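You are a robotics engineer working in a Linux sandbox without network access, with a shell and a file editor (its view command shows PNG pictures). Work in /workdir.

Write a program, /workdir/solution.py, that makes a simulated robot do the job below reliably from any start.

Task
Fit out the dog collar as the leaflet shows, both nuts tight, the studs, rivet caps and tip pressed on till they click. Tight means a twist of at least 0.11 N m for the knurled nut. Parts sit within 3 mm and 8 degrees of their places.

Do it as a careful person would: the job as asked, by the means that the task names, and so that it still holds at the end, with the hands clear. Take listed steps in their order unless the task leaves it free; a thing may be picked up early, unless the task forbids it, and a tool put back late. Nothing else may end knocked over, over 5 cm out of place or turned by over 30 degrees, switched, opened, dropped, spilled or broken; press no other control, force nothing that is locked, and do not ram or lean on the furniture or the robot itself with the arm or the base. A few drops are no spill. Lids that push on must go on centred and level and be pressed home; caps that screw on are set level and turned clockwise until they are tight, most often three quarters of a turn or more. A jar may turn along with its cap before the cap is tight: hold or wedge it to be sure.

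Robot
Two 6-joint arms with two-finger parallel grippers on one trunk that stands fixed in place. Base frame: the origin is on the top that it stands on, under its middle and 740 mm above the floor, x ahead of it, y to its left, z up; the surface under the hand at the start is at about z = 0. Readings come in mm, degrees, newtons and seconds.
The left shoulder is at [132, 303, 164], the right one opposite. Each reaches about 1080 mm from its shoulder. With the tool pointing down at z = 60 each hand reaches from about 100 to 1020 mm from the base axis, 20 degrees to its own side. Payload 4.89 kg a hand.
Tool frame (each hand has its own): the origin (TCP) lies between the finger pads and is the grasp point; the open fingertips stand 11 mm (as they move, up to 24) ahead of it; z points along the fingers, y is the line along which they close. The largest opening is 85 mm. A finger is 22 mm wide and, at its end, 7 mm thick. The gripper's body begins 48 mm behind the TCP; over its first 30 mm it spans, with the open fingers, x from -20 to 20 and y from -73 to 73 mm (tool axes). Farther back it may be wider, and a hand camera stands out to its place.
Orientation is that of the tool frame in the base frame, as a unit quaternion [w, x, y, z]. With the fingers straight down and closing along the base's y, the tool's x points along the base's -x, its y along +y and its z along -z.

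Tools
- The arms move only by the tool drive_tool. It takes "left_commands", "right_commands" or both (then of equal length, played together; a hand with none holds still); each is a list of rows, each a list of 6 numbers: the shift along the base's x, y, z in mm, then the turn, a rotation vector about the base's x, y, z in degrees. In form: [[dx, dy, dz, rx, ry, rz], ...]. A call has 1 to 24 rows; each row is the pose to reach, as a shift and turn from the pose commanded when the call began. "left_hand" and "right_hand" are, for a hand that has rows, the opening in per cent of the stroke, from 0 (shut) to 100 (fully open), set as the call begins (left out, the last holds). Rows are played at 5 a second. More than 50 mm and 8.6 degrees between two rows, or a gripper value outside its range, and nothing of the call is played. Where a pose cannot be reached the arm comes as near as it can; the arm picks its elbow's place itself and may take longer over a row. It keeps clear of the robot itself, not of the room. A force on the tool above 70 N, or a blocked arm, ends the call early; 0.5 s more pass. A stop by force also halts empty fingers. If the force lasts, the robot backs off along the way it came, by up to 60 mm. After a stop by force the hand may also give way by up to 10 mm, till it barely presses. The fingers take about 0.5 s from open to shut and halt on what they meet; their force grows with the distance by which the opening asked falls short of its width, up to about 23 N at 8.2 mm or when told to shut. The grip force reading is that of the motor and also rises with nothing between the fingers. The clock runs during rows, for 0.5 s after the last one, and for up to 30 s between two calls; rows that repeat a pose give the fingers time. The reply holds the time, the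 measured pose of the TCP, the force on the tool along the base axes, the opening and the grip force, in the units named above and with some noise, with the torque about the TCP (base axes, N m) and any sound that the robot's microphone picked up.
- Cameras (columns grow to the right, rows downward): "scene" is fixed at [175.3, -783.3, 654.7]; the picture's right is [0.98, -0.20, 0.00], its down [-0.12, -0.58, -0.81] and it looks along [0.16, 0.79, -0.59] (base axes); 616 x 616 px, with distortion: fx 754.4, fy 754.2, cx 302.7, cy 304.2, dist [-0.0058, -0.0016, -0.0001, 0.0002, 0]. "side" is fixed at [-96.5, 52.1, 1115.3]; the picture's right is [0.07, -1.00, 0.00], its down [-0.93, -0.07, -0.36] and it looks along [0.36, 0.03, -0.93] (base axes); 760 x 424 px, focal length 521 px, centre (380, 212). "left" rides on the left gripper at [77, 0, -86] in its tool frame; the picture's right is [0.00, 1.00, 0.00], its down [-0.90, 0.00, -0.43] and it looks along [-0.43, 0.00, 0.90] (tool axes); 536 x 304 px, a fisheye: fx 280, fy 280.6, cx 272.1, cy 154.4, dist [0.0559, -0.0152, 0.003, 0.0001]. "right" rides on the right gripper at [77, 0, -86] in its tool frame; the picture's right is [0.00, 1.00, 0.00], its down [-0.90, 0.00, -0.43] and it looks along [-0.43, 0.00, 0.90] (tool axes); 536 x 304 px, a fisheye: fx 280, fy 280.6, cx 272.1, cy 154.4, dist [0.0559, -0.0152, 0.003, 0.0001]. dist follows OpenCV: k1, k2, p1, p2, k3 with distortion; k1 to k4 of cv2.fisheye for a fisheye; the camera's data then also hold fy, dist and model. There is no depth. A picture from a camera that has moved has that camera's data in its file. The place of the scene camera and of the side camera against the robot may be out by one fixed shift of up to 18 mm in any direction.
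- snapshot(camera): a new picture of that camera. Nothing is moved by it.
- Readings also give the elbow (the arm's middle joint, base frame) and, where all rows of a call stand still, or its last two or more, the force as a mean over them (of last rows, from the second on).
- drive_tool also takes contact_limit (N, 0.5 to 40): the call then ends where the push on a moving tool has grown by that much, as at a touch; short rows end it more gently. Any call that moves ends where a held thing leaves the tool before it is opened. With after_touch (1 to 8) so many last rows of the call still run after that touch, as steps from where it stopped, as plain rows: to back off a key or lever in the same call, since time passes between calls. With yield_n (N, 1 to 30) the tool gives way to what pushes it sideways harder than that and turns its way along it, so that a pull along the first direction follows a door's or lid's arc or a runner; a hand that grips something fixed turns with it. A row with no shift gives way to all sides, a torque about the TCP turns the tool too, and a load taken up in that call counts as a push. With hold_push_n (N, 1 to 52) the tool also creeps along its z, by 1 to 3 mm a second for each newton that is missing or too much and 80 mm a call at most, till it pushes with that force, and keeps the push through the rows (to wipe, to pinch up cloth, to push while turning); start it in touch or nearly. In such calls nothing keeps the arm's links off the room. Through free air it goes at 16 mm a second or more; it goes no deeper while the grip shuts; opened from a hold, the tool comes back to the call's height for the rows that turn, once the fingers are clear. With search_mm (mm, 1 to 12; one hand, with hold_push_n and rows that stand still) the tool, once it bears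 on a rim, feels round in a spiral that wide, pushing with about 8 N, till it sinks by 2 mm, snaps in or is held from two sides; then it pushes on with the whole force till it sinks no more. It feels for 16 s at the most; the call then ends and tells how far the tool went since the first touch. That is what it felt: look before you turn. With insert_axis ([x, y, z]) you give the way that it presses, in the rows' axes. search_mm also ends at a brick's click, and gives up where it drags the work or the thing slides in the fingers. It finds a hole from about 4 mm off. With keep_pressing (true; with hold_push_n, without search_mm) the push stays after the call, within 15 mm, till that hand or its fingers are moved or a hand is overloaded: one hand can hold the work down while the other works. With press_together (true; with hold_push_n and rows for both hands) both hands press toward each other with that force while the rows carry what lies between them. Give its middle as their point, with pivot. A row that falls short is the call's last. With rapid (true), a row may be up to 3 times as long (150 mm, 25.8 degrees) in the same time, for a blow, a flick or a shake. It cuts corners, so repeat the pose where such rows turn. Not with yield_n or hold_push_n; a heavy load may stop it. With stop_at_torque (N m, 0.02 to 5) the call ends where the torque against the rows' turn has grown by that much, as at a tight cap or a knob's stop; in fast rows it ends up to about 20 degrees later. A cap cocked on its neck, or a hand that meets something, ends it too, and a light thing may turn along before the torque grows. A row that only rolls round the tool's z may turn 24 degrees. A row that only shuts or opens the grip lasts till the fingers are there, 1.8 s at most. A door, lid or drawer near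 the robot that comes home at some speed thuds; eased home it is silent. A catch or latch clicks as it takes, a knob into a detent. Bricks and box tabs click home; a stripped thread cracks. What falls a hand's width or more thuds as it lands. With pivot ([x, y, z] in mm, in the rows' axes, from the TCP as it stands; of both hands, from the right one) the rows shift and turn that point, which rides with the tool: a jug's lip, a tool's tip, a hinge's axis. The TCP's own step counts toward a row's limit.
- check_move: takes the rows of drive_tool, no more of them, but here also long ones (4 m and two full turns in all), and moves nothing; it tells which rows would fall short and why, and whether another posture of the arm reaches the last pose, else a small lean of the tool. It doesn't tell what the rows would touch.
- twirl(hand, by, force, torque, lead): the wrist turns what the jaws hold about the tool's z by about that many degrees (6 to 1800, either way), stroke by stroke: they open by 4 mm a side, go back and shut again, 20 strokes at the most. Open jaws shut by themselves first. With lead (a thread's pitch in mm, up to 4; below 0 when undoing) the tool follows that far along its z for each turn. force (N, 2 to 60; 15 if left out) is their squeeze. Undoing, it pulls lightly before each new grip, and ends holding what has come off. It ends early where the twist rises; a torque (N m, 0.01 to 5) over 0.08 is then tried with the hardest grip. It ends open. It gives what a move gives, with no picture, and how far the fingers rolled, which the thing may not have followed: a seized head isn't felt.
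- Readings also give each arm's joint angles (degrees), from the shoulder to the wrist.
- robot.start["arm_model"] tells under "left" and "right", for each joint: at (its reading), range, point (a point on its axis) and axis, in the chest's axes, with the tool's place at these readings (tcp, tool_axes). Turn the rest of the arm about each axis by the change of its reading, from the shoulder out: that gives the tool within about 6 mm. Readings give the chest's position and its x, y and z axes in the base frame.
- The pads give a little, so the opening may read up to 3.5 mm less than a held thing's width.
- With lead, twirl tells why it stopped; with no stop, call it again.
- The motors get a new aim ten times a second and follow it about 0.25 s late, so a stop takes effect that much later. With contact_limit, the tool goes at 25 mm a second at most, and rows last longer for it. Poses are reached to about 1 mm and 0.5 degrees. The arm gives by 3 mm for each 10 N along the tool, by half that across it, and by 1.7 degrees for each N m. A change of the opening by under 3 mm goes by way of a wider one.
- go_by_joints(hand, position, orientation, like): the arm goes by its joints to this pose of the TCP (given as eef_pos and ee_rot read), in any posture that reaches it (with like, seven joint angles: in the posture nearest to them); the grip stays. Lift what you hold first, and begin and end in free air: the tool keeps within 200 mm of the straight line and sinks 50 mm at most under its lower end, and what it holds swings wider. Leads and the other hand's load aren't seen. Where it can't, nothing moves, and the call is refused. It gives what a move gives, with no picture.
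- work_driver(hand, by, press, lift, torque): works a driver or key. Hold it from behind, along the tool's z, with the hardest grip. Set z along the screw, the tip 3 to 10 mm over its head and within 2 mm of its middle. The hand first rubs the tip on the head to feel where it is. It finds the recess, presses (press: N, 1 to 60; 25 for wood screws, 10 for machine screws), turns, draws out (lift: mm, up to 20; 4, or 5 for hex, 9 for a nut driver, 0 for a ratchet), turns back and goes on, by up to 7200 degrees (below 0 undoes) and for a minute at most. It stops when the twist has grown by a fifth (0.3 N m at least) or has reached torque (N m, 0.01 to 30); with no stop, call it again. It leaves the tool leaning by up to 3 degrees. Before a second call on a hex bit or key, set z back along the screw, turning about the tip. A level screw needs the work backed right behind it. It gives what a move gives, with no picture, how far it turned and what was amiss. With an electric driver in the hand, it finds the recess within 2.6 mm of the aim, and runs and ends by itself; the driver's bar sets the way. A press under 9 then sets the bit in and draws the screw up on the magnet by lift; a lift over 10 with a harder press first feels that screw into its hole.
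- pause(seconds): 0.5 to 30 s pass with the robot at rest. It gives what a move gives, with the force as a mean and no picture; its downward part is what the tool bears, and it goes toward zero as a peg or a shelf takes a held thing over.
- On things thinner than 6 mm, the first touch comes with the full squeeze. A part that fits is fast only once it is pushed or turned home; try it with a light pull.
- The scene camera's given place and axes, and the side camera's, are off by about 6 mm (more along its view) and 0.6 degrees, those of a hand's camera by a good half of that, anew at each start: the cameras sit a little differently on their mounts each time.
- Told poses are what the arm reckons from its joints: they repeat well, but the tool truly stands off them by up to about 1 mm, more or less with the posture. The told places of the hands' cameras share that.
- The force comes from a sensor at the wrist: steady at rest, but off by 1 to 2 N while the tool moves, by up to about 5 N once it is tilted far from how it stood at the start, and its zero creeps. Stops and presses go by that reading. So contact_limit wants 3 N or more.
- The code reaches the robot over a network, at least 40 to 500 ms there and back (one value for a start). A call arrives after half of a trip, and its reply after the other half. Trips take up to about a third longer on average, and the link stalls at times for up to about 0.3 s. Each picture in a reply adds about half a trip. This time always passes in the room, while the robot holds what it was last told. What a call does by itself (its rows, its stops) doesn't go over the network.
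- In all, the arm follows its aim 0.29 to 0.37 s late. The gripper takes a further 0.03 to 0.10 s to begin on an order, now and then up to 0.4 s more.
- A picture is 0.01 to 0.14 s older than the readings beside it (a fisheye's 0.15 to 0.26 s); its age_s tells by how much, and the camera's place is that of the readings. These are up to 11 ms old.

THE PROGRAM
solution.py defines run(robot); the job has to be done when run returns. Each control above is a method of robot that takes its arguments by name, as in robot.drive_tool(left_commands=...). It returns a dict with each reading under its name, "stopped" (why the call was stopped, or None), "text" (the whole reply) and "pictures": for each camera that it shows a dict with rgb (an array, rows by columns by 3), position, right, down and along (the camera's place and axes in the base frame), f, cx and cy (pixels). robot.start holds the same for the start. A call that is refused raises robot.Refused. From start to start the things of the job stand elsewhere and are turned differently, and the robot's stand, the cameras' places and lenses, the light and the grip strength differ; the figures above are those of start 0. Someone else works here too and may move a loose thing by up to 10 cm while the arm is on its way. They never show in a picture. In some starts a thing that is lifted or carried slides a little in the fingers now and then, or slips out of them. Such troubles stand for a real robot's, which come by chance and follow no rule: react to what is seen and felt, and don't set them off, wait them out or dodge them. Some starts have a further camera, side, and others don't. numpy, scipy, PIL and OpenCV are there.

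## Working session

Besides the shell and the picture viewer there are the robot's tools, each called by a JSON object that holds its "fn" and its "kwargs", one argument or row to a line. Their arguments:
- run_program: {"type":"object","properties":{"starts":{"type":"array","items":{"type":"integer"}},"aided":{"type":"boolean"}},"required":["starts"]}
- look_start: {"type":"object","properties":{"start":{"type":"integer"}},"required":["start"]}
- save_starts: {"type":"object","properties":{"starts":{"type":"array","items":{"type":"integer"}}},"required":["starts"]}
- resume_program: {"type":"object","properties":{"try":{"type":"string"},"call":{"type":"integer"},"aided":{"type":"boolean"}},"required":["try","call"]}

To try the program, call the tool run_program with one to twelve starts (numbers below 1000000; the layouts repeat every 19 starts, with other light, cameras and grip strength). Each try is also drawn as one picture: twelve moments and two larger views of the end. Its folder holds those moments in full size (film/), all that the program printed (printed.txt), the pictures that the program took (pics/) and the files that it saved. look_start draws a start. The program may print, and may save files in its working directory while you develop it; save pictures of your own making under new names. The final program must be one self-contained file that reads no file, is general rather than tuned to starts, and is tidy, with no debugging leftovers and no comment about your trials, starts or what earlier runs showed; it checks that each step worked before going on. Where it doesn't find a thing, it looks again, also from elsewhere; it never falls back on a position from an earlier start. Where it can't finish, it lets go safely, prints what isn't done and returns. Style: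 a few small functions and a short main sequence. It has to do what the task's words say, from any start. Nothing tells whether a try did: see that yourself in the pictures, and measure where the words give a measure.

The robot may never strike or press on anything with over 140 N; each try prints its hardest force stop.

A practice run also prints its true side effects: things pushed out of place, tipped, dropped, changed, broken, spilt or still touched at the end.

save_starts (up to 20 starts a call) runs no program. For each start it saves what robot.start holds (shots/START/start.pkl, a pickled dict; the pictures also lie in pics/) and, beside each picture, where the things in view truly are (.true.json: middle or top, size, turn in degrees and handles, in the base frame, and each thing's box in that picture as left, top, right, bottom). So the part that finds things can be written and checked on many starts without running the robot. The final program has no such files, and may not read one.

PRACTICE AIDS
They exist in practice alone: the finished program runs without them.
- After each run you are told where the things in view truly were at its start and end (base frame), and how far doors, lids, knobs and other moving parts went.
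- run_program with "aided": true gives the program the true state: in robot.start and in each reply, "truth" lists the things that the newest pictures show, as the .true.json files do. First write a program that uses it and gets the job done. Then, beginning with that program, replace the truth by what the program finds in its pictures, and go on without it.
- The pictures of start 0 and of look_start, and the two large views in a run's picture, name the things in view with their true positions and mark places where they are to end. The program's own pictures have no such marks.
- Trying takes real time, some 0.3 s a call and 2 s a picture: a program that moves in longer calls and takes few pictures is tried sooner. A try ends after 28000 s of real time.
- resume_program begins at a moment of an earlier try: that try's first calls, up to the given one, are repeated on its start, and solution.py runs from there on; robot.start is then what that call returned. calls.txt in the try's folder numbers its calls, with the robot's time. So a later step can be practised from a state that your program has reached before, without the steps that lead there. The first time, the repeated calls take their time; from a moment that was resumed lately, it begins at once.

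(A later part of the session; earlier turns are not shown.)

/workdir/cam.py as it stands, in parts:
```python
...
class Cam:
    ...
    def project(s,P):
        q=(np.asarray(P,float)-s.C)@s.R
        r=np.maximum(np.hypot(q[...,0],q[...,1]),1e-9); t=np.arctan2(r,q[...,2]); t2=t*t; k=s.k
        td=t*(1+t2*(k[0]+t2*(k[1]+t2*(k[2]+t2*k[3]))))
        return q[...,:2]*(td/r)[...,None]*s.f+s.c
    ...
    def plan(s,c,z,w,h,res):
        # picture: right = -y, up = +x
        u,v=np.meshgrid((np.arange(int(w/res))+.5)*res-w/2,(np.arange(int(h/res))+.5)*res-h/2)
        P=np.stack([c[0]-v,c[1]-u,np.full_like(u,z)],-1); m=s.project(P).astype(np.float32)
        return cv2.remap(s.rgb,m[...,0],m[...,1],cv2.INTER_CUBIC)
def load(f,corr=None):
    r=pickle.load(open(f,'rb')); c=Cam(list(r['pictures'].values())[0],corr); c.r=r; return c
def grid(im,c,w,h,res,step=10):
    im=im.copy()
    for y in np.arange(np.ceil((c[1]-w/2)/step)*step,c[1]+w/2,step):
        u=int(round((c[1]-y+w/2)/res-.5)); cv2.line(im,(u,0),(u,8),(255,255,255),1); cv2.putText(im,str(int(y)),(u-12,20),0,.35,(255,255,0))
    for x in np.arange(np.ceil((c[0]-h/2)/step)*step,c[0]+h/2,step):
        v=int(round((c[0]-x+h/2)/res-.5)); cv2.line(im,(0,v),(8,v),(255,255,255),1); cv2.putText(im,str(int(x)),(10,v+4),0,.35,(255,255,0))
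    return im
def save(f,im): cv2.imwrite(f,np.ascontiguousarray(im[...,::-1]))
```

View /workdir/v/a.png

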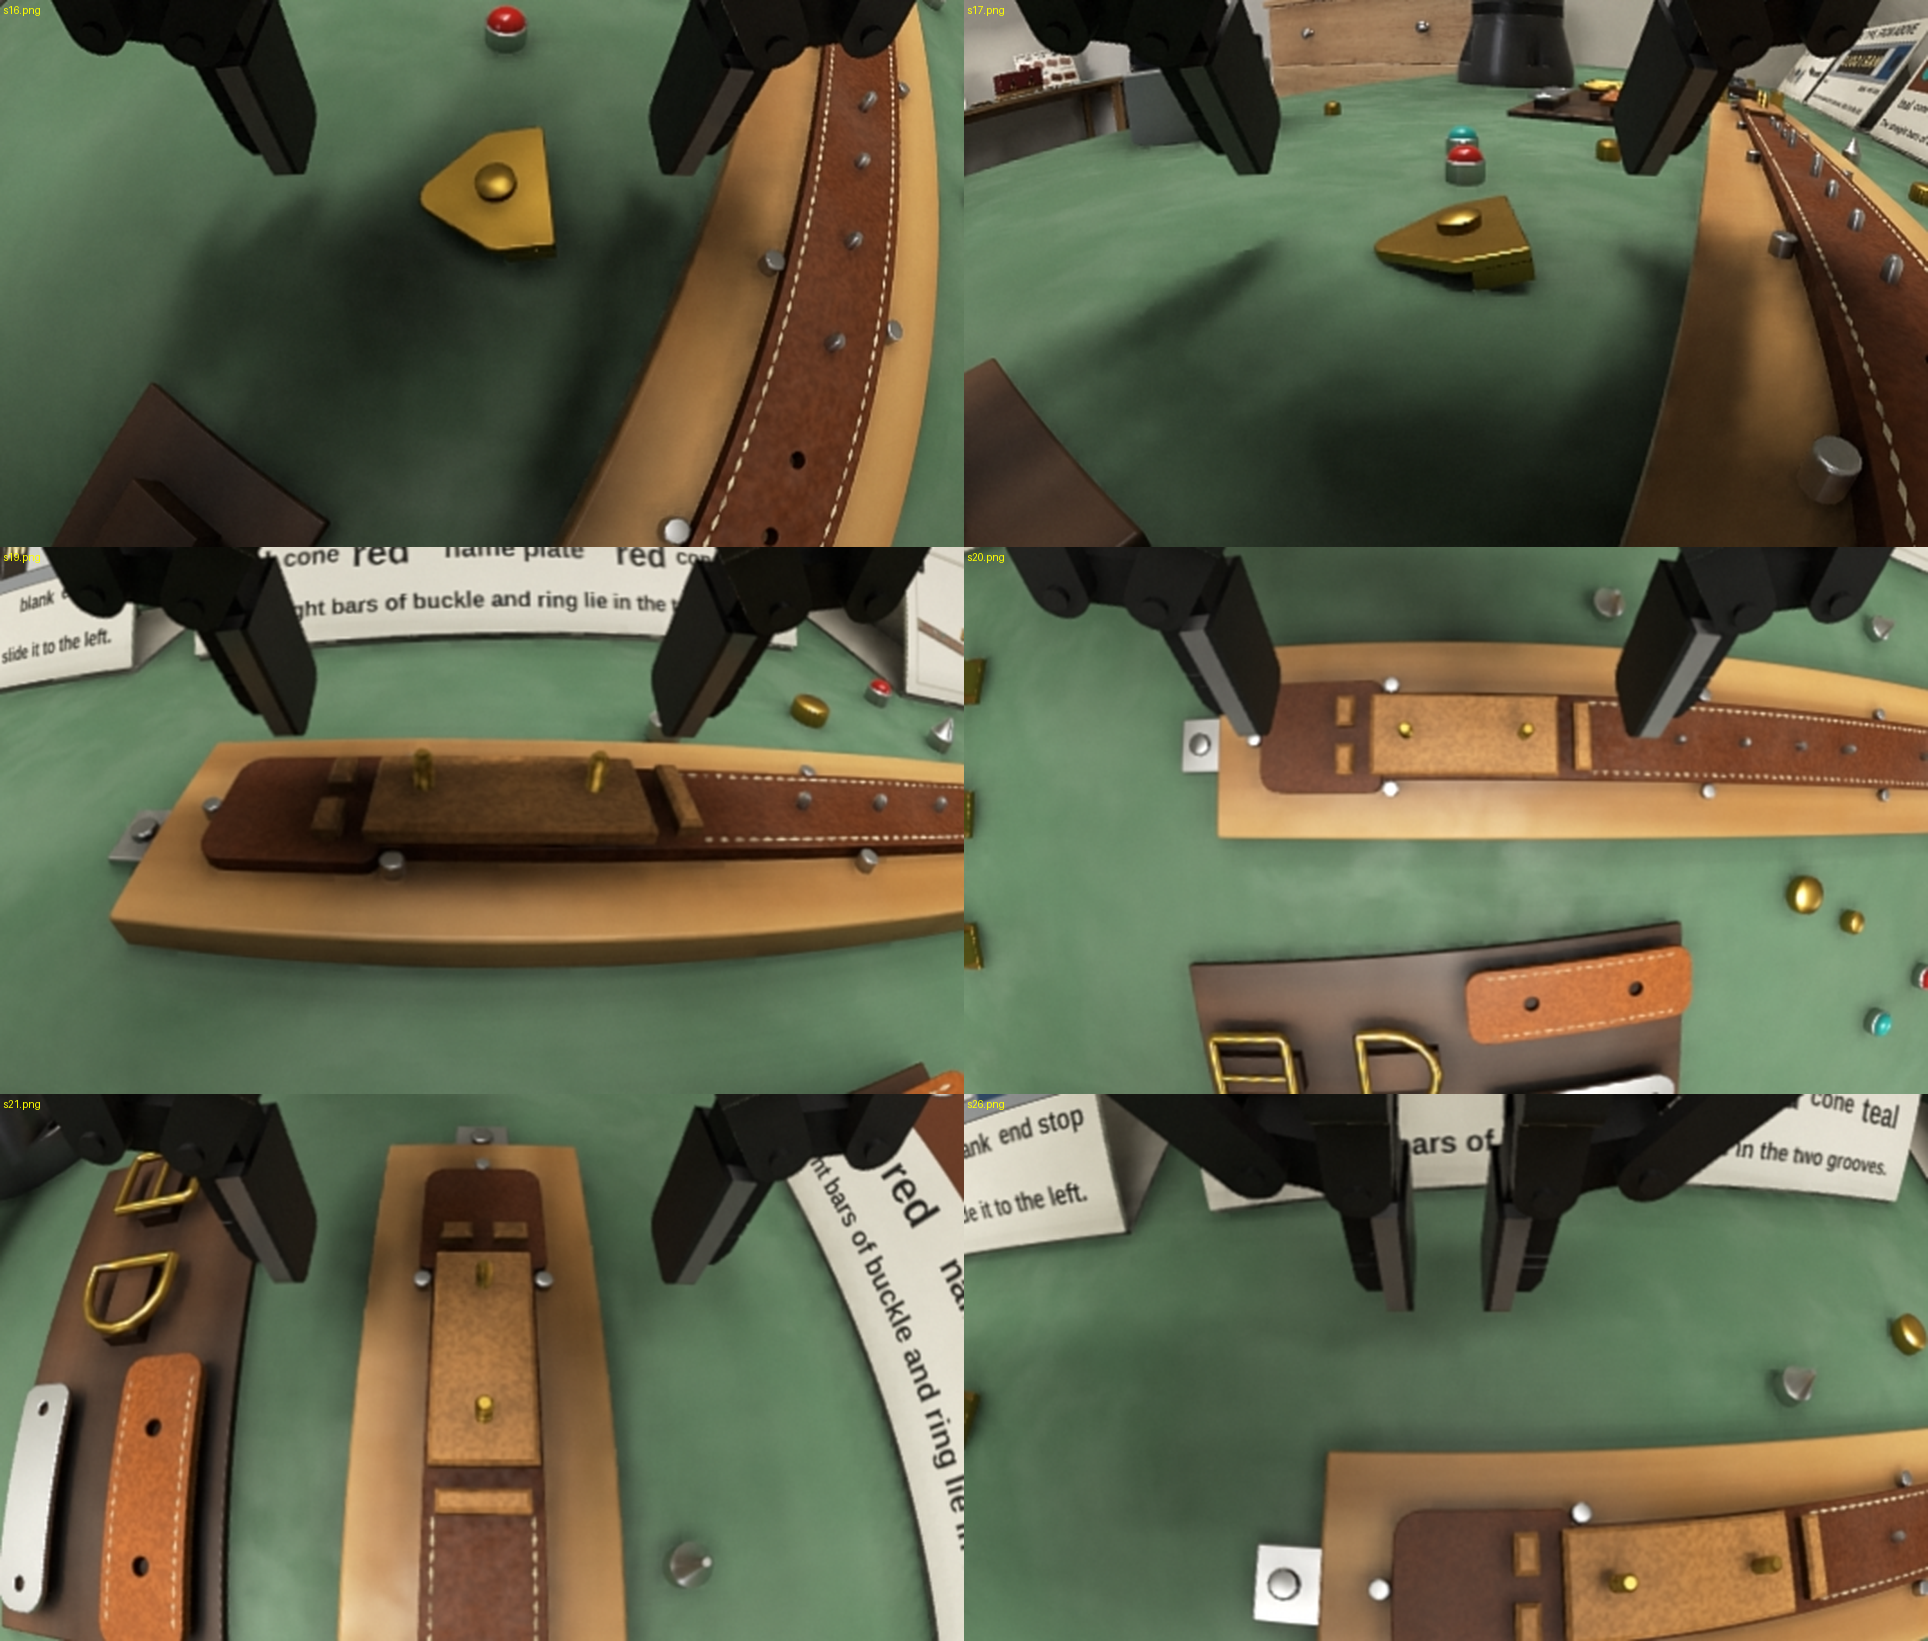

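```bash
cd /workdir; cat > base.py <<'E'
import numpy as np, cv2, pickle, time
from scipy.spatial.transform import Rotation as Rot
from PIL import Image

def q2R(q): return Rot.from_quat([q[1],q[2],q[3],q[0]]).as_matrix()
def R2q(R): q=Rot.from_matrix(R).as_quat(); return [float(q[3]),float(q[0]),float(q[1]),float(q[2])]
DOWN=np.diag([-1.,1,-1])
def pose(yaw=0,pitch=0):
    return Rot.from_euler('z',yaw,degrees=True).as_matrix()@Rot.from_euler('y',pitch,degrees=True).as_matrix()@DOWN
class Arm:
    def __init__(s,robot,side):
        s.r=robot; s.side=side; s.take(robot.start); s.yaw=np.degrees(np.arctan2(-s.R[0,1],s.R[1,1])); s.pitch=0
    def take(s,r):
        s.last=r; s.p=np.array(r[s.side+'_eef_pos'],float); s.R=q2R(r[s.side+'_ee_rot']); return r
    def drive(s,rows,hand=None,**kw):
        a={s.side+'_commands':[list(map(float,r)) for r in rows]}
        if hand is not None: a[s.side+'_hand']=float(hand)
        return s.take(s.r.drive_tool(**a,**kw))
    def move(s,p=None,yaw=None,pitch=0,step=45,hand=None,hold=0,**kw):
        p=s.p if p is None else np.array(p,float); yaw=s.yaw if yaw is None else yaw
        p0=s.p.copy(); n=int(max(1,np.ceil(np.linalg.norm(p-p0)/step),np.ceil(np.hypot(yaw-s.yaw,pitch-s.pitch)/7.5)))
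        ts=[min(1,(i+1)/n) for i in range(n+hold)]
        for k in range(0,len(ts),20):
            rows=[np.r_[p0+(p-p0)*t-s.p,Rot.from_matrix(pose(s.yaw+(yaw-s.yaw)*t,s.pitch+(pitch-s.pitch)*t)@s.R.T).as_rotvec(degrees=True)] for t in ts[k:k+20]]
            r=s.drive(rows,hand,**kw)
            if r['stopped']: print('STOP',r['stopped']); break
        s.yaw=yaw; s.pitch=pitch
        return r
    def snap(s,name):
        r=s.r.snapshot(camera=s.side); pic=r['pictures'][s.side]
        r=dict(r); r['reading']={k:v for k,v in s.last.items() if k!='truth'}
        pickle.dump(r,open(name+'.pkl','wb')); Image.fromarray(pic['rgb']).save(name+'.png')
        return pic
    def brief(s,tag=''):
        r=s.last; k=s.side
        extra=[l for l in r['text'].split('\n') if not l.startswith(('clock','left_','right_','chest','left joints','right joints'))]
        log(tag,r['clock'],r[k+'_eef_pos'],np.round(Rot.from_matrix(s.R@pose(s.yaw,s.pitch).T).as_rotvec(degrees=True),2),'F',r[k+'_force'],'M',r[k+'_moment'],'w',r[k+'_width'],r[k+'_grasp_force'],'|',' / '.join(extra))
def log(*a):
    print(*a,file=open('log.txt','a'))
E
cat > explore3.py <<'E'
def run(robot):
    R=Arm(robot,'right'); L=Arm(robot,'left')
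    R.move([350,-100,100],0); R.brief('a')
    for i in range(3): R.drive([[0]*6]); R.brief('zero')
    for i in range(2): R.take(robot.pause(seconds=0.5)); R.brief('pause')
    for i in range(6): R.drive([[0.3,0,0,0,0,0]]); R.brief('x+.3')
    for i in range(4): R.drive([[-0.3,0,0,0,0,0]]); R.brief('x-.3')
    for i in range(4): R.drive([[0,0,-5,0,0,0]]); R.brief('z-5')
    for i in range(4): R.drive([[0,10,0,0,0,0]]*3); R.brief('y+10')
    for i in range(2): R.take(robot.pause(seconds=0.5)); R.brief('pause')
    k=0
    def shot(A,p,yaw,pitch=0,hand=None):
        nonlocal k
        A.move(p,yaw,pitch,hand=hand,hold=2); A.brief(str(k)); A.snap(f's{k:02d}'); k+=1
    for yaw in (0,90,170,-90):
        shot(R,[345,-170,70],yaw)
    shot(R,[345,-190,45],0)
    shot(R,[345,-190,40],0,-35)
    shot(R,[345,-60,45],0)
    shot(R,[345,-60,40],0,-35)
    shot(R,[345,-60,130],0,20)
    shot(R,[345,60,130],0,20)
    shot(R,[345,60,45],0)
    shot(R,[345,60,70],90)
    shot(R,[345,60,70],-90)
    shot(R,[345,220,70],-90)
    shot(R,[345,220,70],0)
    shot(R,[345,220,50],0,-35)
    shot(R,[345,220,70],90)
    R.move([248,-104,70],30)
    for yaw in (30,120,-60):
        shot(R,[248,-104,35],yaw)
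        shot(R,[248,-104,35],yaw,-40)
        shot(R,[248,-104,60],yaw,35)
    for h in (100,70,40,20,0):
        shot(R,[330,-330,70],0,hand=h)
E
cat base.py explore3.py > solution.py
```

```text
(no output)
```

{"fn": "run_program", "kwargs": {
  "starts": [0]
}}

```text
start 0: the program crashed; ended at 119 s after 70 calls; force stops 0; side effects: none; picture: runs/004_start0/film.png
truly, at the start (base frame, mm): buckle middle [201.0, 323.0, 16.0], turned -85.0 degrees; lead ring middle [206.0, 259.0, 16.0], turned -85.0 degrees; cover tab middle [241.0, 184.0, 16.0], turned -85.0 degrees; name plate middle [186.0, 179.0, 15.0], turned -85.0 degrees; knurled nut middle [276.0, 66.0, 5.0], turned 92.0 degrees; rivet cap middle [260.0, 30.0, 5.0], turned 140.0 degrees; knurled nut middle [432.0, 84.0, 5.0], turned 30.0 degrees; rivet cap middle [53.0, 77.0, 5.0], turned -59.0 degrees; stone stud middle [200.0, -2.0, 7.0], turned 117.0 degrees; cone stud middle [407.0, 168.0, 9.0], turned -3.0 degrees; stone stud middle [221.0, -41.0, 7.0], turned 162.0 degrees; stone stud middle [461.0, 14.0, 7.0], turned 129.0 degrees; cone stud middle [418.0, 0.0, 9.0], turned 152.0 degrees; stone stud middle [161.0, -303.0, 7.0], turned -46.0 degrees; strap tip middle [248.0, -104.0, 5.0], turned -149.0 degrees; collar strap middle [345.0, 48.0, 22.0], turned -90.0 degrees
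truly, at the end (base frame, mm): buckle middle [201.0, 323.0, 16.0], turned -85.0 degrees; lead ring middle [206.0, 259.0, 16.0], turned -85.0 degrees; cover tab middle [241.0, 184.0, 16.0], turned -85.0 degrees; name plate middle [186.0, 179.0, 15.0], turned -85.0 degrees; knurled nut middle [276.0, 66.0, 5.0], turned 92.0 degrees; rivet cap middle [260.0, 30.0, 5.0], turned 140.0 degrees; knurled nut middle [432.0, 84.0, 5.0], turned 30.0 degrees; rivet cap middle [53.0, 77.0, 5.0], turned -59.0 degrees; stone stud middle [200.0, -2.0, 7.0], turned 117.0 degrees; cone stud middle [407.0, 168.0, 9.0], turned -3.0 degrees; stone stud middle [221.0, -41.0, 7.0], turned 162.0 degrees; stone stud middle [461.0, 14.0, 7.0], turned 129.0 degrees; cone stud middle [418.0, 0.0, 9.0], turned 152.0 degrees; stone stud middle [161.0, -303.0, 7.0], turned -46.0 degrees; strap tip middle [248.0, -104.0, 5.0], turned -149.0 degrees; tip rest middle [230.0, -225.0, 8.0], turned -90.0 degrees
Traceback (most recent call last):
  File "solution.py", line 71, in run
    shot(R,[248,-104,35],yaw)
    ~~~~^^^^^^^^^^^^^^^^^^^^^
  File "solution.py", line 53, in shot
    A.move(p,yaw,pitch,hand=hand,hold=2); A.brief(str(k)); A.snap(f's{k:02d}'); k+=1
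    ~~~~~~^^^^^^^^^^^^^^^^^^^^^^^^^^^^^^
  File "solution.py", line 25, in move
    r=s.drive(rows,hand,**kw)
  File "solution.py", line 18, in drive
    return s.take(s.r.drive_tool(**a,**kw))
                  ~~~~~~~~~~~~~~^^^^^^^^^^
Refused: row 1 steps farther than a row can; nothing moved
```

```bash
cd /workdir; d=$(ls -d runs/* | tail -1); echo $d; cut -c1-220 $d/log.txt | sed 's/ F .* w / w /'
```

```text
runs/004_start0
a 2.0 [350.1, -99.4, 100.0] [0.11 0.   0.  ] w 85.2 0.1 | 
zero 3.3 [350.1, -99.2, 100.1] [0. 0. 0.] w 85.2 0.1 | 
zero 4.5 [350.1, -99.2, 100.1] [0. 0. 0.] w 85.2 0.2 | 
zero 5.7 [350.1, -99.2, 100.1] [0. 0. 0.] w 85.2 0.1 | 
pause 7.2 [350.1, -99.2, 100.1] [0. 0. 0.] w 85.2 0.1 | 
pause 8.6 [350.1, -99.2, 100.1] [0. 0. 0.] w 85.2 0.2 | 
x+.3 10.0 [350.1, -99.2, 100.1] [0. 0. 0.] w 85.2 0.0 | 
x+.3 11.2 [350.1, -99.2, 100.1] [0. 0. 0.] w 85.2 0.0 | 
x+.3 12.5 [351.1, -99.8, 100.1] [0. 0. 0.] w 85.2 0.1 | 
x+.3 13.8 [351.1, -99.8, 100.1] [0. 0. 0.] w 85.2 0.1 | 
x+.3 15.0 [351.1, -99.8, 100.1] [0. 0. 0.] w 85.2 0.0 | 
x+.3 16.2 [352.4, -99.8, 100.1] [0. 0. 0.] w 85.2 0.1 | 
x-.3 17.4 [351.2, -99.7, 100.1] [0. 0. 0.] w 85.2 0.0 | 
x-.3 18.7 [351.2, -99.7, 100.1] [0. 0. 0.] w 85.2 0.0 | 
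x-.3 20.0 [351.2, -99.7, 100.1] [0. 0. 0.] w 85.2 0.0 | 
x-.3 21.3 [351.2, -99.7, 100.1] [0. 0. 0.] w 85.2 0.1 | 
z-5 22.5 [350.3, -99.3, 94.5] [0.   0.11 0.  ] w 85.2 0.0 | 
z-5 23.7 [350.4, -99.5, 90.6] [0. 0. 0.] w 85.2 0.0 | 
z-5 24.9 [350.5, -99.6, 85.4] [0. 0. 0.] w 85.2 0.0 | 
z-5 26.1 [350.3, -99.4, 79.7] [0.   0.11 0.  ] w 85.2 0.0 | 
y+10 27.7 [350.2, -89.9, 80.0] [0. 0. 0.] w 85.2 0.1 | 
y+10 29.4 [350.4, -79.8, 80.1] [0. 0. 0.] w 85.2 0.0 | 
y+10 31.0 [350.2, -70.1, 80.2] [0. 0. 0.] w 85.2 0.1 | 
y+10 32.8 [350.0, -59.9, 80.1] [0. 0. 0.] w 85.2 0.2 | 
pause 34.2 [350.1, -59.9, 80.2] [0. 0. 0.] w 85.2 0.0 | 
pause 35.6 [350.1, -59.9, 80.2] [0. 0. 0.] w 85.2 0.1 | 
0 37.6 [345.2, -170.0, 69.7] [0. 0. 0.] w 85.2 0.0 | 
1 42.2 [345.2, -169.8, 70.3] [ 0.08  0.24 -0.16] w 85.2 0.0 | 
2 46.5 [344.9, -169.8, 69.8] [ 0.23 -0.02  0.36] w 85.2 0.0 | 
3 56.9 [345.1, -170.1, 70.4] [ 0.    0.   -0.16] w 85.2 0.0 | 
4 61.4 [345.1, -190.1, 45.3] [0.34 0.   0.  ] w 85.2 0.0 | 
5 64.5 [345.0, -189.9, 40.0] [-0.29  0.09 -0.21] w 85.2 0.1 | 
6 67.7 [345.1, -59.8, 45.5] [-0.11  0.   -0.11] w 85.2 0.1 | 
7 70.9 [345.2, -60.5, 39.6] [ 0.01 -0.02  0.36] w 85.2 0.1 | 
8 74.7 [344.4, -60.1, 129.9] [ 0.21 -0.08 -0.15] w 85.2 0.0 | 
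9 77.4 [345.4, 60.1, 129.9] [-0.27  0.04 -0.19] w 85.2 0.0 | 
10 80.2 [344.9, 59.9, 45.4] [-0.23  0.    0.46] w 85.2 0.1 | 
11 84.8 [344.9, 60.6, 69.6] [ 0.08  0.24 -0.08] w 85.2 0.0 | 
12 92.7 [344.8, 59.8, 69.7] [-0.08  0.08  0.16] w 85.2 0.1 | 
13 95.7 [345.7, 220.2, 69.9] [ 0.16  0.   -0.32] w 85.2 0.0 | 
14 100.2 [345.3, 220.1, 70.3] [0.34 0.   0.  ] w 85.2 0.0 | 
15 103.4 [344.4, 219.7, 51.8] [-0.11  2.59 -0.03] w 85.2 0.1 | 
16 108.3 [345.3, 220.3, 69.7] [ 0.    0.   -0.16] w 85.2 0.0 | 
17 113.5 [248.2, -103.7, 35.6] [-0.08 -0.14  0.27] w 85.2 0.1 | 
18 116.2 [248.3, -103.5, 35.4] [-5.21  9.73 -0.2 ] w 85.2 0.0 | right hand out of reach, approached as far as the arm can: row 5 (row 5: the arm would meet the robot's body; shor
19 118.1 [248.3, -103.5, 35.1] [ 32.13 -55.31  -0.4 ] w 85.2 0.0 | right hand out of reach, approached as far as the arm can: row 1 (row 1: the arm would meet the robot's body; 
```

```bash
cd /workdir; cat > t1.py <<'E'
from cam import *
d='runs/004_start0/'
rows=[]
for k,c,z in [(14,(345,240),18),(10,(345,75),18),(6,(345,-55),18),(4,(345,-160),18)]:
    cam=load(d+f's{k:02d}.pkl'); rows.append(grid(cam.plan(c,z,200,70,0.16),c,200,70,.16))
save('v/a.png',np.vstack(rows))
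E
python3 t1.py
```

```text
(no output)
```

View /workdir/v/a.png

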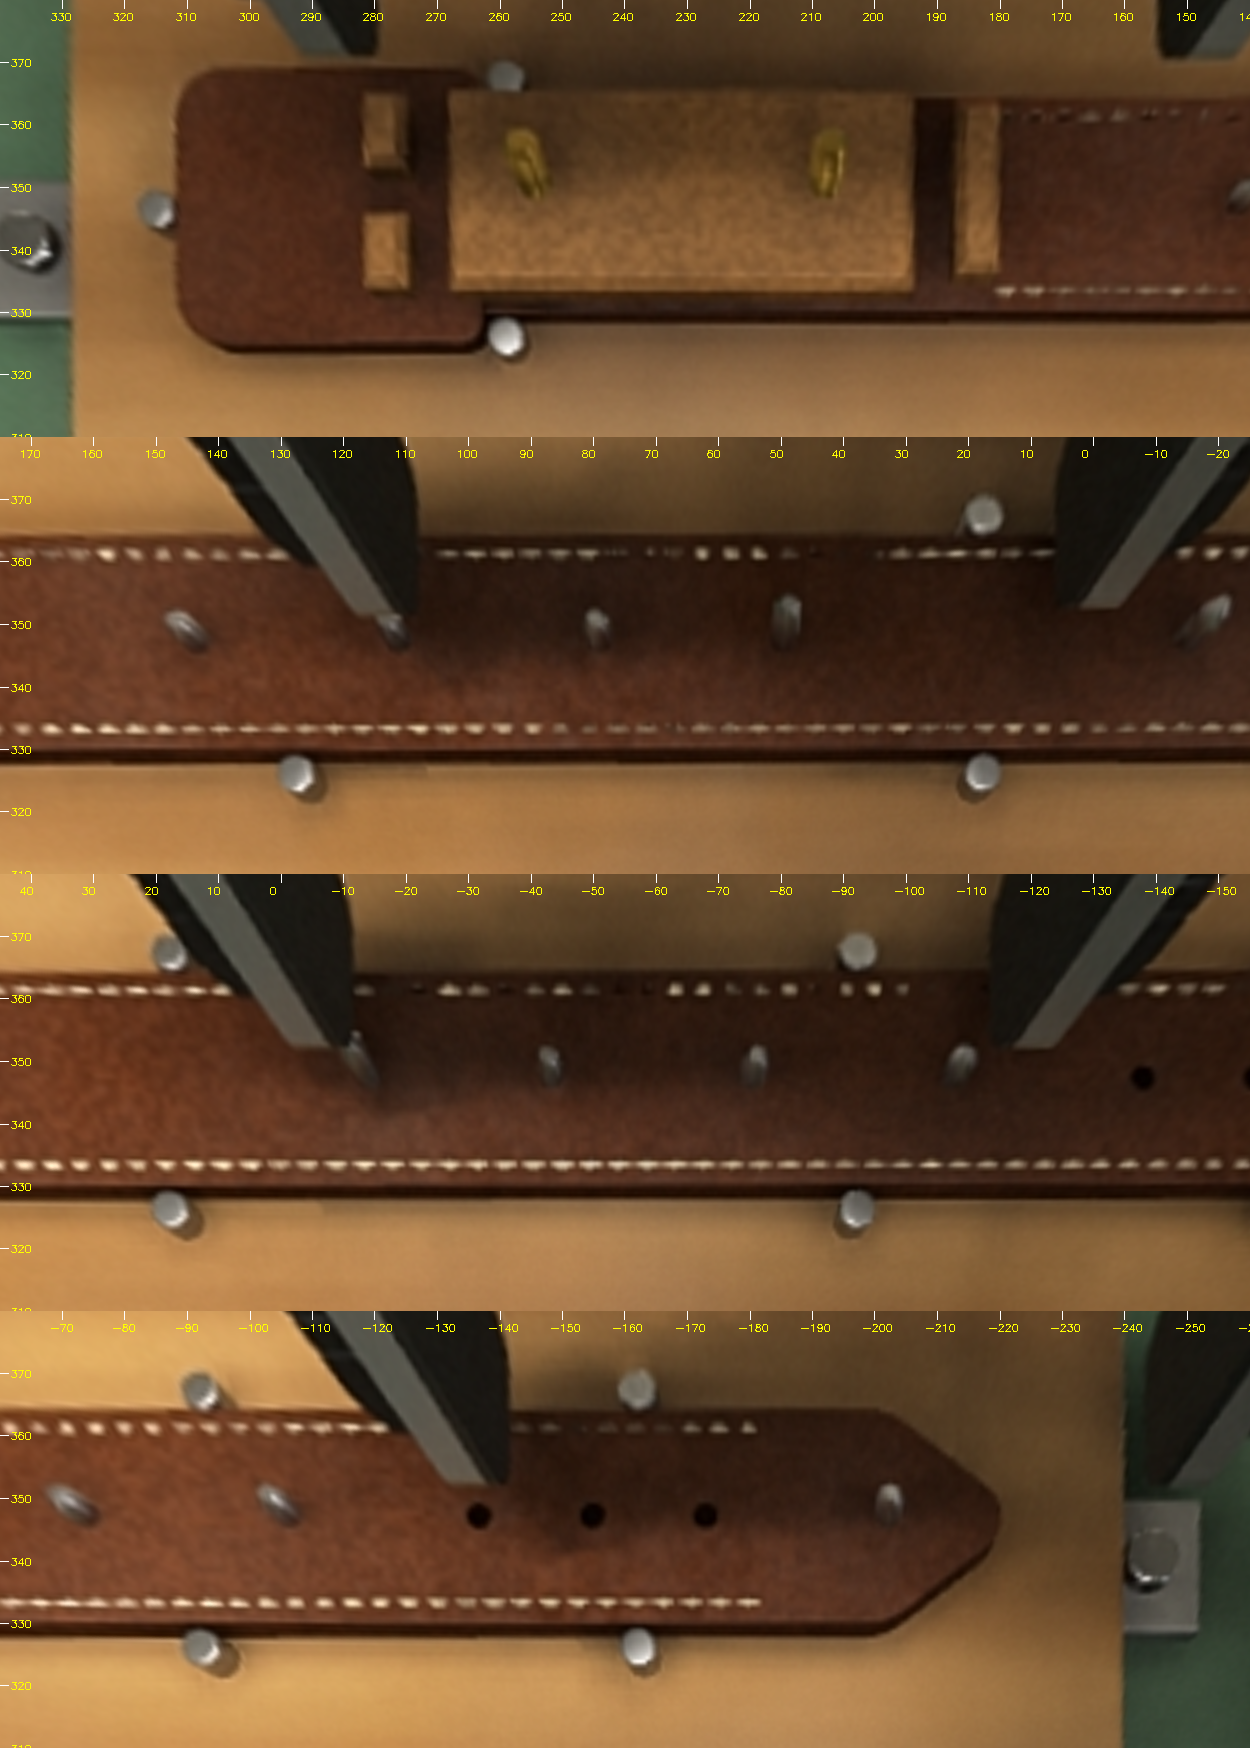

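```bash
cd /workdir; cat >> cam.py <<'E'

def prism(poly,z0,z1):
    poly=np.asarray(poly,float); return np.vstack([np.c_[poly,np.full(len(poly),z)] for z in (z0,z1)])
def box(u0,u1,v0,v1,z0,z1): return prism([(u0,v0),(u1,v0),(u1,v1),(u0,v1)],z0,z1)
def lathe(u,v,prof,n=24):
    a=np.arange(n)*2*np.pi/n
    return np.vstack([np.c_[u+r*np.cos(a),v+r*np.sin(a),np.full(n,z)] for r,z in prof])
def rrect(u0,u1,hw,r):
    a=np.radians(np.linspace(0,90,5)); P=[]
    for k,(cu,cv) in enumerate([(u1-r,hw-r),(u0+r,hw-r),(u0+r,r-hw),(u1-r,r-hw)]):
        P+=list(np.c_[cu+r*np.cos(a+k*np.pi/2),cv+r*np.sin(a+k*np.pi/2)])
    return np.array(P)
def flat(C,V): d=V-C; return d[:,:2]/np.abs(d[:,2:])*100
def hull_samples(C,V,spacing):
    q=flat(C,V); h=cv2.convexHull(q.astype(np.float32),returnPoints=False)[:,0]; h2=np.roll(h,-1)
    L=np.linalg.norm(V[h2]-V[h],axis=1); cum=np.r_[0,np.cumsum(L)]
    s=np.arange(spacing/2,cum[-1],spacing); k=np.searchsorted(cum,s)-1
    return h[k],h2[k],((s-cum[k])/L[k])[:,None],q[h]
def inside(q,poly,margin=0):
    e=np.roll(poly,-1,0)-poly; e/=np.maximum(np.linalg.norm(e,axis=1,keepdims=True),1e-9)
    cr=e[:,0]*(q[:,None,1]-poly[:,1])-e[:,1]*(q[:,None,0]-poly[:,0])
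    return (cr>-margin).all(1)
def features(rgb):
    f=np.sqrt(rgb.astype(np.float32)+4); m=f.mean(2,keepdims=True)
    return np.concatenate([m*0.5,(f-m)*2],2)
def find_edges(F,uv,n,rng):
    t=np.arange(-rng-1.5,rng+1.51,0.5); tan=np.c_[-n[:,1],n[:,0]]
    prof=0
    for k in (-1,0,1):
        m=(uv[:,None]+t[None,:,None]*n[:,None]+k*tan[:,None]).astype(np.float32)
        prof=prof+cv2.remap(F,m[...,0],m[...,1],cv2.INTER_CUBIC)/3
    g=np.linalg.norm(prof[:,4:]-prof[:,:-4],axis=2); tt=t[2:-2]
    sc=g*np.exp(-.5*(tt/(rng*.9))**2); pk=np.zeros_like(g,bool); pk[:,1:-1]=(g[:,1:-1]>=g[:,2:])&(g[:,1:-1]>g[:,:-2])
    i=np.clip(np.argmax(sc*pk,1),1,len(tt)-2); r=np.arange(len(i))
    a,b,c=g[r,i-1],g[r,i],g[r,i+1]
    off=tt[i]+.25*np.clip((a-c)/np.minimum(a-2*b+c,-1e-6),-1,1)
    return off,b*pk[r,i]
def overlay(cam,pts,scale=3,col=(255,0,255),im=None):
    if im is None: im=cv2.resize(cam.rgb,None,fx=scale,fy=scale,interpolation=cv2.INTER_CUBIC)
    for p in pts:
        x,y=int(round((p[0]+.5)*scale-.5)),int(round((p[1]+.5)*scale-.5))
        if 0<=x<im.shape[1] and 0<=y<im.shape[0]: im[y,x]=col
    return im
E
cat > ba.py <<'E'
from cam import *
from scipy.optimize import least_squares
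import sys,json
P0=dict(b0=-283,b1=287,bw=42,h0=-266,h1=-216,hw=22,hr=8,sw=17,s1=250,s2=266,sr=3,st=17,p0=-221,p1=-147,pw=15,pt=21,
 r0=-140,r1=-134,rw=14,k0=-233,k1=-228,kw=14,kin=3,rt=21,pinv=20.5,pinr=2.8,pint=17,pu0=-211,pu1=-79,pu2=31,pu3=140,pu4=210,pe=-269,
 ho0=186,ho1=204,ho2=222,hor=1.9,q0=-95,q1=-63,q2=-31,q3=-1,q4=63,q5=93,q6=125,q7=157,q8=250,qr=1.6,qt=22,qt2=25,qt3=22,sc0=-208,sc1=-160,scr=2,sct=33)
def model(p):
    S=[]
    S.append(('board',box(p['b0'],p['b1'],-p['bw'],p['bw'],0,12),6))
    S.append(('strap',prism(rrect(p['h0'],p['h1'],p['hw'],p['hr']),12,p['st']),2))
    S.append(('strap',prism([(-240,-p['sw']),(p['s1'],-p['sw']),(p['s2'],-p['sr']),(p['s2'],p['sr']),(p['s1'],p['sw']),(-240,p['sw'])],12,p['st']),3))
    S.append(('pad',box(p['p0'],p['p1'],-p['pw'],p['pw'],p['st'],p['pt']),1.5))
    S.append(('rib',box(p['r0'],p['r1'],-p['rw'],p['rw'],p['st'],p['rt']),1.5))
    for g in (1,-1): S.append(('rib',box(p['k0'],p['k1'],g*p['kin'],g*p['kw'],p['st'],p['rt']),1.5))
    for u,v in [(p[f'pu{i}'],g*p['pinv']) for i in range(5) for g in (1,-1)]+[(p['pe'],0)]:
        S.append(('pin',lathe(u,v,[(p['pinr'],12),(p['pinr'],p['pint'])]),1))
    for i in range(3): S.append(('hole',lathe(p[f'ho{i}'],0,[(p['hor'],p['st'])]),.7))
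    for i in range(9):
        t=p['qt2' if i in(3,4) else 'qt3' if i==8 else 'qt']
        S.append(('post',lathe(p[f'q{i}'],0,[(p['qr'],p['st']),(p['qr'],t)]),.7))
    for i in range(2): S.append(('screw',lathe(p[f'sc{i}'],0,[(p['scr'],p['pt']),(p['scr'],p['sct'])]),.7))
    return S
def frame(x): return Rot.from_euler('z',x[3],degrees=True).as_matrix(),np.r_[x[:2],x[2]]
def finger_mask(cam):
    g=cam.rgb.astype(int); dark=((g.max(2)<110)&(g.max(2)-g.min(2)<14)).astype(np.uint8); dark[:170]=0
    dark=cv2.morphologyEx(dark,cv2.MORPH_CLOSE,np.ones((5,5))); n,l=cv2.connectedComponents(dark)
    m=np.isin(l,[k for k in np.unique(l[-1]) if k]); return cv2.dilate(m.astype(np.uint8),np.ones((11,11)))>0
if __name__=='__main__':
    d='runs/004_start0/'; ks=list(range(17))
    pics=[load(d+f's{k:02d}.pkl').r['pictures']['right'] for k in ks]
    Fs=[features(p['rgb']) for p in pics]; masks=[finger_mask(Cam(p)) for p in pics]
    names=list(P0); x0=np.r_[np.zeros(6),345,48,0,-90,[P0[n] for n in names],np.zeros(3*len(ks))]; x0[1]=0
    x=x0.copy(); N=len(names)
    prior=np.r_[[5]*3,[.5]*3,3,3,1.,1,[3]*N,[.3]*(3*len(ks))]
    for it,rng in enumerate([6,6,5,4,3,3,2,2,2,2]):
        p=dict(zip(names,x[10:])); S=model(p); R,t=frame(x[6:10]); obs=[]
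        off0=np.cumsum([0]+[len(s[1]) for s in S])
        for vi,pic in enumerate(pics):
            cam=Cam(pic,x[:6]); cam.C=cam.C+x[10+N+3*vi:13+N+3*vi]; C=(cam.C-t)@R
            H=[hull_samples(C,V,sp) for _,V,sp in S]; I=[];J=[];L=[];K=[]
            for si,((nm,V,sp),(i,j,l,poly)) in enumerate(zip(S,H)):
                if it<3 and nm in('post','screw','hole','rib'): continue
                P=V[i]*(1-l)+V[j]*l; q=flat(C,P); ok=np.ones(len(P),bool)
                for sj,(nm2,V2,_) in enumerate(S):
                    if sj==si or nm2=='board': continue
                    if nm2=='strap' and nm not in('strap','board','pin'): continue
                    if nm2=='pad' and nm=='screw': continue
                    ok&=~inside(q,H[sj][3],.3)
                I+=list(i[ok]+off0[si]);J+=list(j[ok]+off0[si]);L+=list(l[ok]);K+=[nm]*ok.sum()
            I,J,L,K=map(np.array,(I,J,L,K)); A=np.vstack([s[1] for s in S])@R.T+t
            P=A[I]*(1-L)+A[J]*L; T=A[J]-A[I]; T/=np.linalg.norm(T,axis=1,keepdims=True)
            uv=cam.project(P); tn=cam.project(P+.1*T)-uv; sc=np.linalg.norm(tn,axis=1); tn/=sc[:,None]; n=np.c_[tn[:,1],-tn[:,0]]
            ok=(uv>8).all(1)&(uv<[528,296]).all(1)&(np.linalg.norm(P-cam.C,axis=1)<230)
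            ok[ok]&=~masks[vi][uv[ok,1].astype(int),uv[ok,0].astype(int)]
            I,J,L,K,uv,n=I[ok],J[ok],L[ok],K[ok],uv[ok],n[ok]
            off,g=find_edges(Fs[vi],uv,n,rng); w=np.clip(g/1.5,0,1)
            obs.append((I,J,L,uv+off[:,None]*n,n,w,K,uv))
        def res(x):
            p=dict(zip(names,x[10:])); R,t=frame(x[6:10]); A=np.vstack([s[1] for s in model(p)])@R.T+t; out=[]
            for vi,(pic,(I,J,L,tg,n,w,K,_)) in enumerate(zip(pics,obs)):
                cam=Cam(pic,x[:6]); cam.C=cam.C+x[10+N+3*vi:13+N+3*vi]
                out.append(((cam.project(A[I]*(1-L)+A[J]*L)-tg)*n).sum(1))
            return np.concatenate(out)
        w=np.concatenate([o[5] for o in obs]); r0=res(x); Jm=np.array([(res(x+e*1e-3)-r0)/1e-3 for e in np.eye(len(x))]).T
        dx=np.zeros(len(x))
        for _ in range(8):
            r=r0+Jm@dx; ww=w/(1+(r/(rng/4))**2)*.5
            dx=np.linalg.solve(Jm.T@(Jm*ww[:,None])+np.diag(1/prior**2),-Jm.T@(ww*r0)+(x0-x)/prior**2)
        x+=dx; print(it,len(r),np.median(np.abs(r)).round(3),x[:10].round(2))
    K=np.concatenate([o[6] for o in obs]); print({k:round(float(np.median(np.abs(r[K==k]))),2) for k in set(K)})
    print({n:round(float(v),2) for n,v in zip(names,x[10:])}); print(x[10+N:].reshape(-1,3).round(2).tolist())
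    pickle.dump((x,names),open('ba.pkl','wb'))
    ims=[]
    for vi in (5,7,14,15):
        cam=Cam(pics[vi]); ims.append(overlay(cam,obs[vi][7],3)[::-1,::-1][240:600])
    save('v/a.png',np.vstack(ims))
E
time python3 ba.py
```

```text
0 5247 0.66 [ 7.8000e-01 -1.2000e+00  2.0700e+00  1.7000e-01  2.8000e-01  7.0000e-02
  3.4519e+02  4.8680e+01 -4.0000e-01 -9.0020e+01]
1 4941 0.625 [ 1.4500e+00 -1.8600e+00  2.3900e+00  1.6000e-01  3.5000e-01  8.0000e-02
  3.4507e+02  4.9280e+01 -2.7000e-01 -8.9990e+01]
2 4925 0.419 [ 2.0300e+00 -2.8500e+00  2.4100e+00 -0.0000e+00  2.4000e-01  8.0000e-02
  3.4506e+02  4.9570e+01 -8.2000e-01 -8.9990e+01]
3 8595 0.416 [ 2.7200e+00 -3.1500e+00  2.7400e+00 -8.0000e-02  0.0000e+00  6.0000e-02
  3.4514e+02  5.0010e+01 -1.0400e+00 -9.0000e+01]
4 8075 0.303 [ 2.5700e+00 -2.9800e+00  2.4400e+00 -4.0000e-02  5.0000e-02  6.0000e-02
  3.4516e+02  5.0210e+01 -9.5000e-01 -9.0000e+01]
5 8133 0.3 [ 2.5600e+00 -2.9600e+00  2.4100e+00 -3.0000e-02  5.0000e-02  6.0000e-02
  3.4517e+02  5.0250e+01 -9.8000e-01 -9.0000e+01]
6 8180 0.272 [ 2.5400e+00 -2.8700e+00  2.3100e+00 -2.0000e-02  5.0000e-02  6.0000e-02
  3.4518e+02  5.0250e+01 -9.5000e-01 -9.0010e+01]
7 8225 0.273 [ 2.5300e+00 -2.8000e+00  2.2500e+00 -0.0000e+00  6.0000e-02  5.0000e-02
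  3.4519e+02  5.0260e+01 -9.2000e-01 -9.0000e+01]
8 8227 0.271 [ 2.5300e+00 -2.7700e+00  2.2200e+00  1.0000e-02  6.0000e-02  5.0000e-02
  3.4519e+02  5.0260e+01 -9.0000e-01 -9.0000e+01]
9 8224 0.271 [ 2.5300e+00 -2.7700e+00  2.2200e+00  1.0000e-02  6.0000e-02  5.0000e-02
  3.4519e+02  5.0250e+01 -8.9000e-01 -9.0000e+01]
{np.str_('pad'): 0.35, np.str_('post'): 0.5, np.str_('board'): 0.17, np.str_('hole'): 0.38, np.str_('pin'): 0.36, np.str_('strap'): 0.13, np.str_('screw'): 0.52, np.str_('rib'): 0.25}
{'b0': -284.26, 'b1': 289.16, 'bw': 39.53, 'h0': -263.78, 'h1': -212.84, 'hw': 21.85, 'hr': 7.37, 'sw': 16.83, 's1': 249.63, 's2': 267.35, 'sr': 3.13, 'st': 16.8, 'p0': -218.66, 'p1': -147.55, 'pw': 16.39, 'pt': 21.43, 'r0': -140.76, 'r1': -134.38, 'rw': 12.79, 'k0': -231.85, 'k1': -226.83, 'kw': 14.77, 'kin': 3.55, 'rt': 21.3, 'pinv': 20.54, 'pinr': 2.57, 'pint': 16.25, 'pu0': -211.49, 'pu1': -79.97, 'pu2': 29.84, 'pu3': 139.99, 'pu4': 209.92, 'pe': -267.65, 'ho0': 184.94, 'ho1': 202.78, 'ho2': 220.82, 'hor': 1.49, 'q0': -95.37, 'q1': -63.08, 'q2': -31.25, 'q3': -2.37, 'q4': 61.79, 'q5': 91.07, 'q6': 123.05, 'q7': 154.87, 'q8': 250.02, 'qr': 1.55, 'qt': 21.46, 'qt2': 24.29, 'qt3': 21.24, 'sc0': -205.31, 'sc1': -161.08, 'scr': 2.03, 'sct': 31.62}
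[[-0.04, -0.07, -0.05], [0.11, 0.19, -0.24], [0.07, -0.01, -0.05], [0.07, -0.03, -0.04], [0.01, -0.22, 0.16], [-0.13, -0.06, 0.03], [-0.08, 0.04, 0.19], [-0.01, -0.01, 0.21], [-0.03, -0.08, -0.03], [-0.31, 0.13, -0.05], [0.06, 0.15, 0.19], [-0.03, -0.14, -0.21], [0.21, -0.04, -0.17], [-0.01, -0.07, -0.1], [-0.01, 0.09, 0.03], [-0.05, 0.04, 0.33], [0.17, 0.07, -0.12]]
real	0m7.813s
user	0m8.937s
sys	0m0.211s
```

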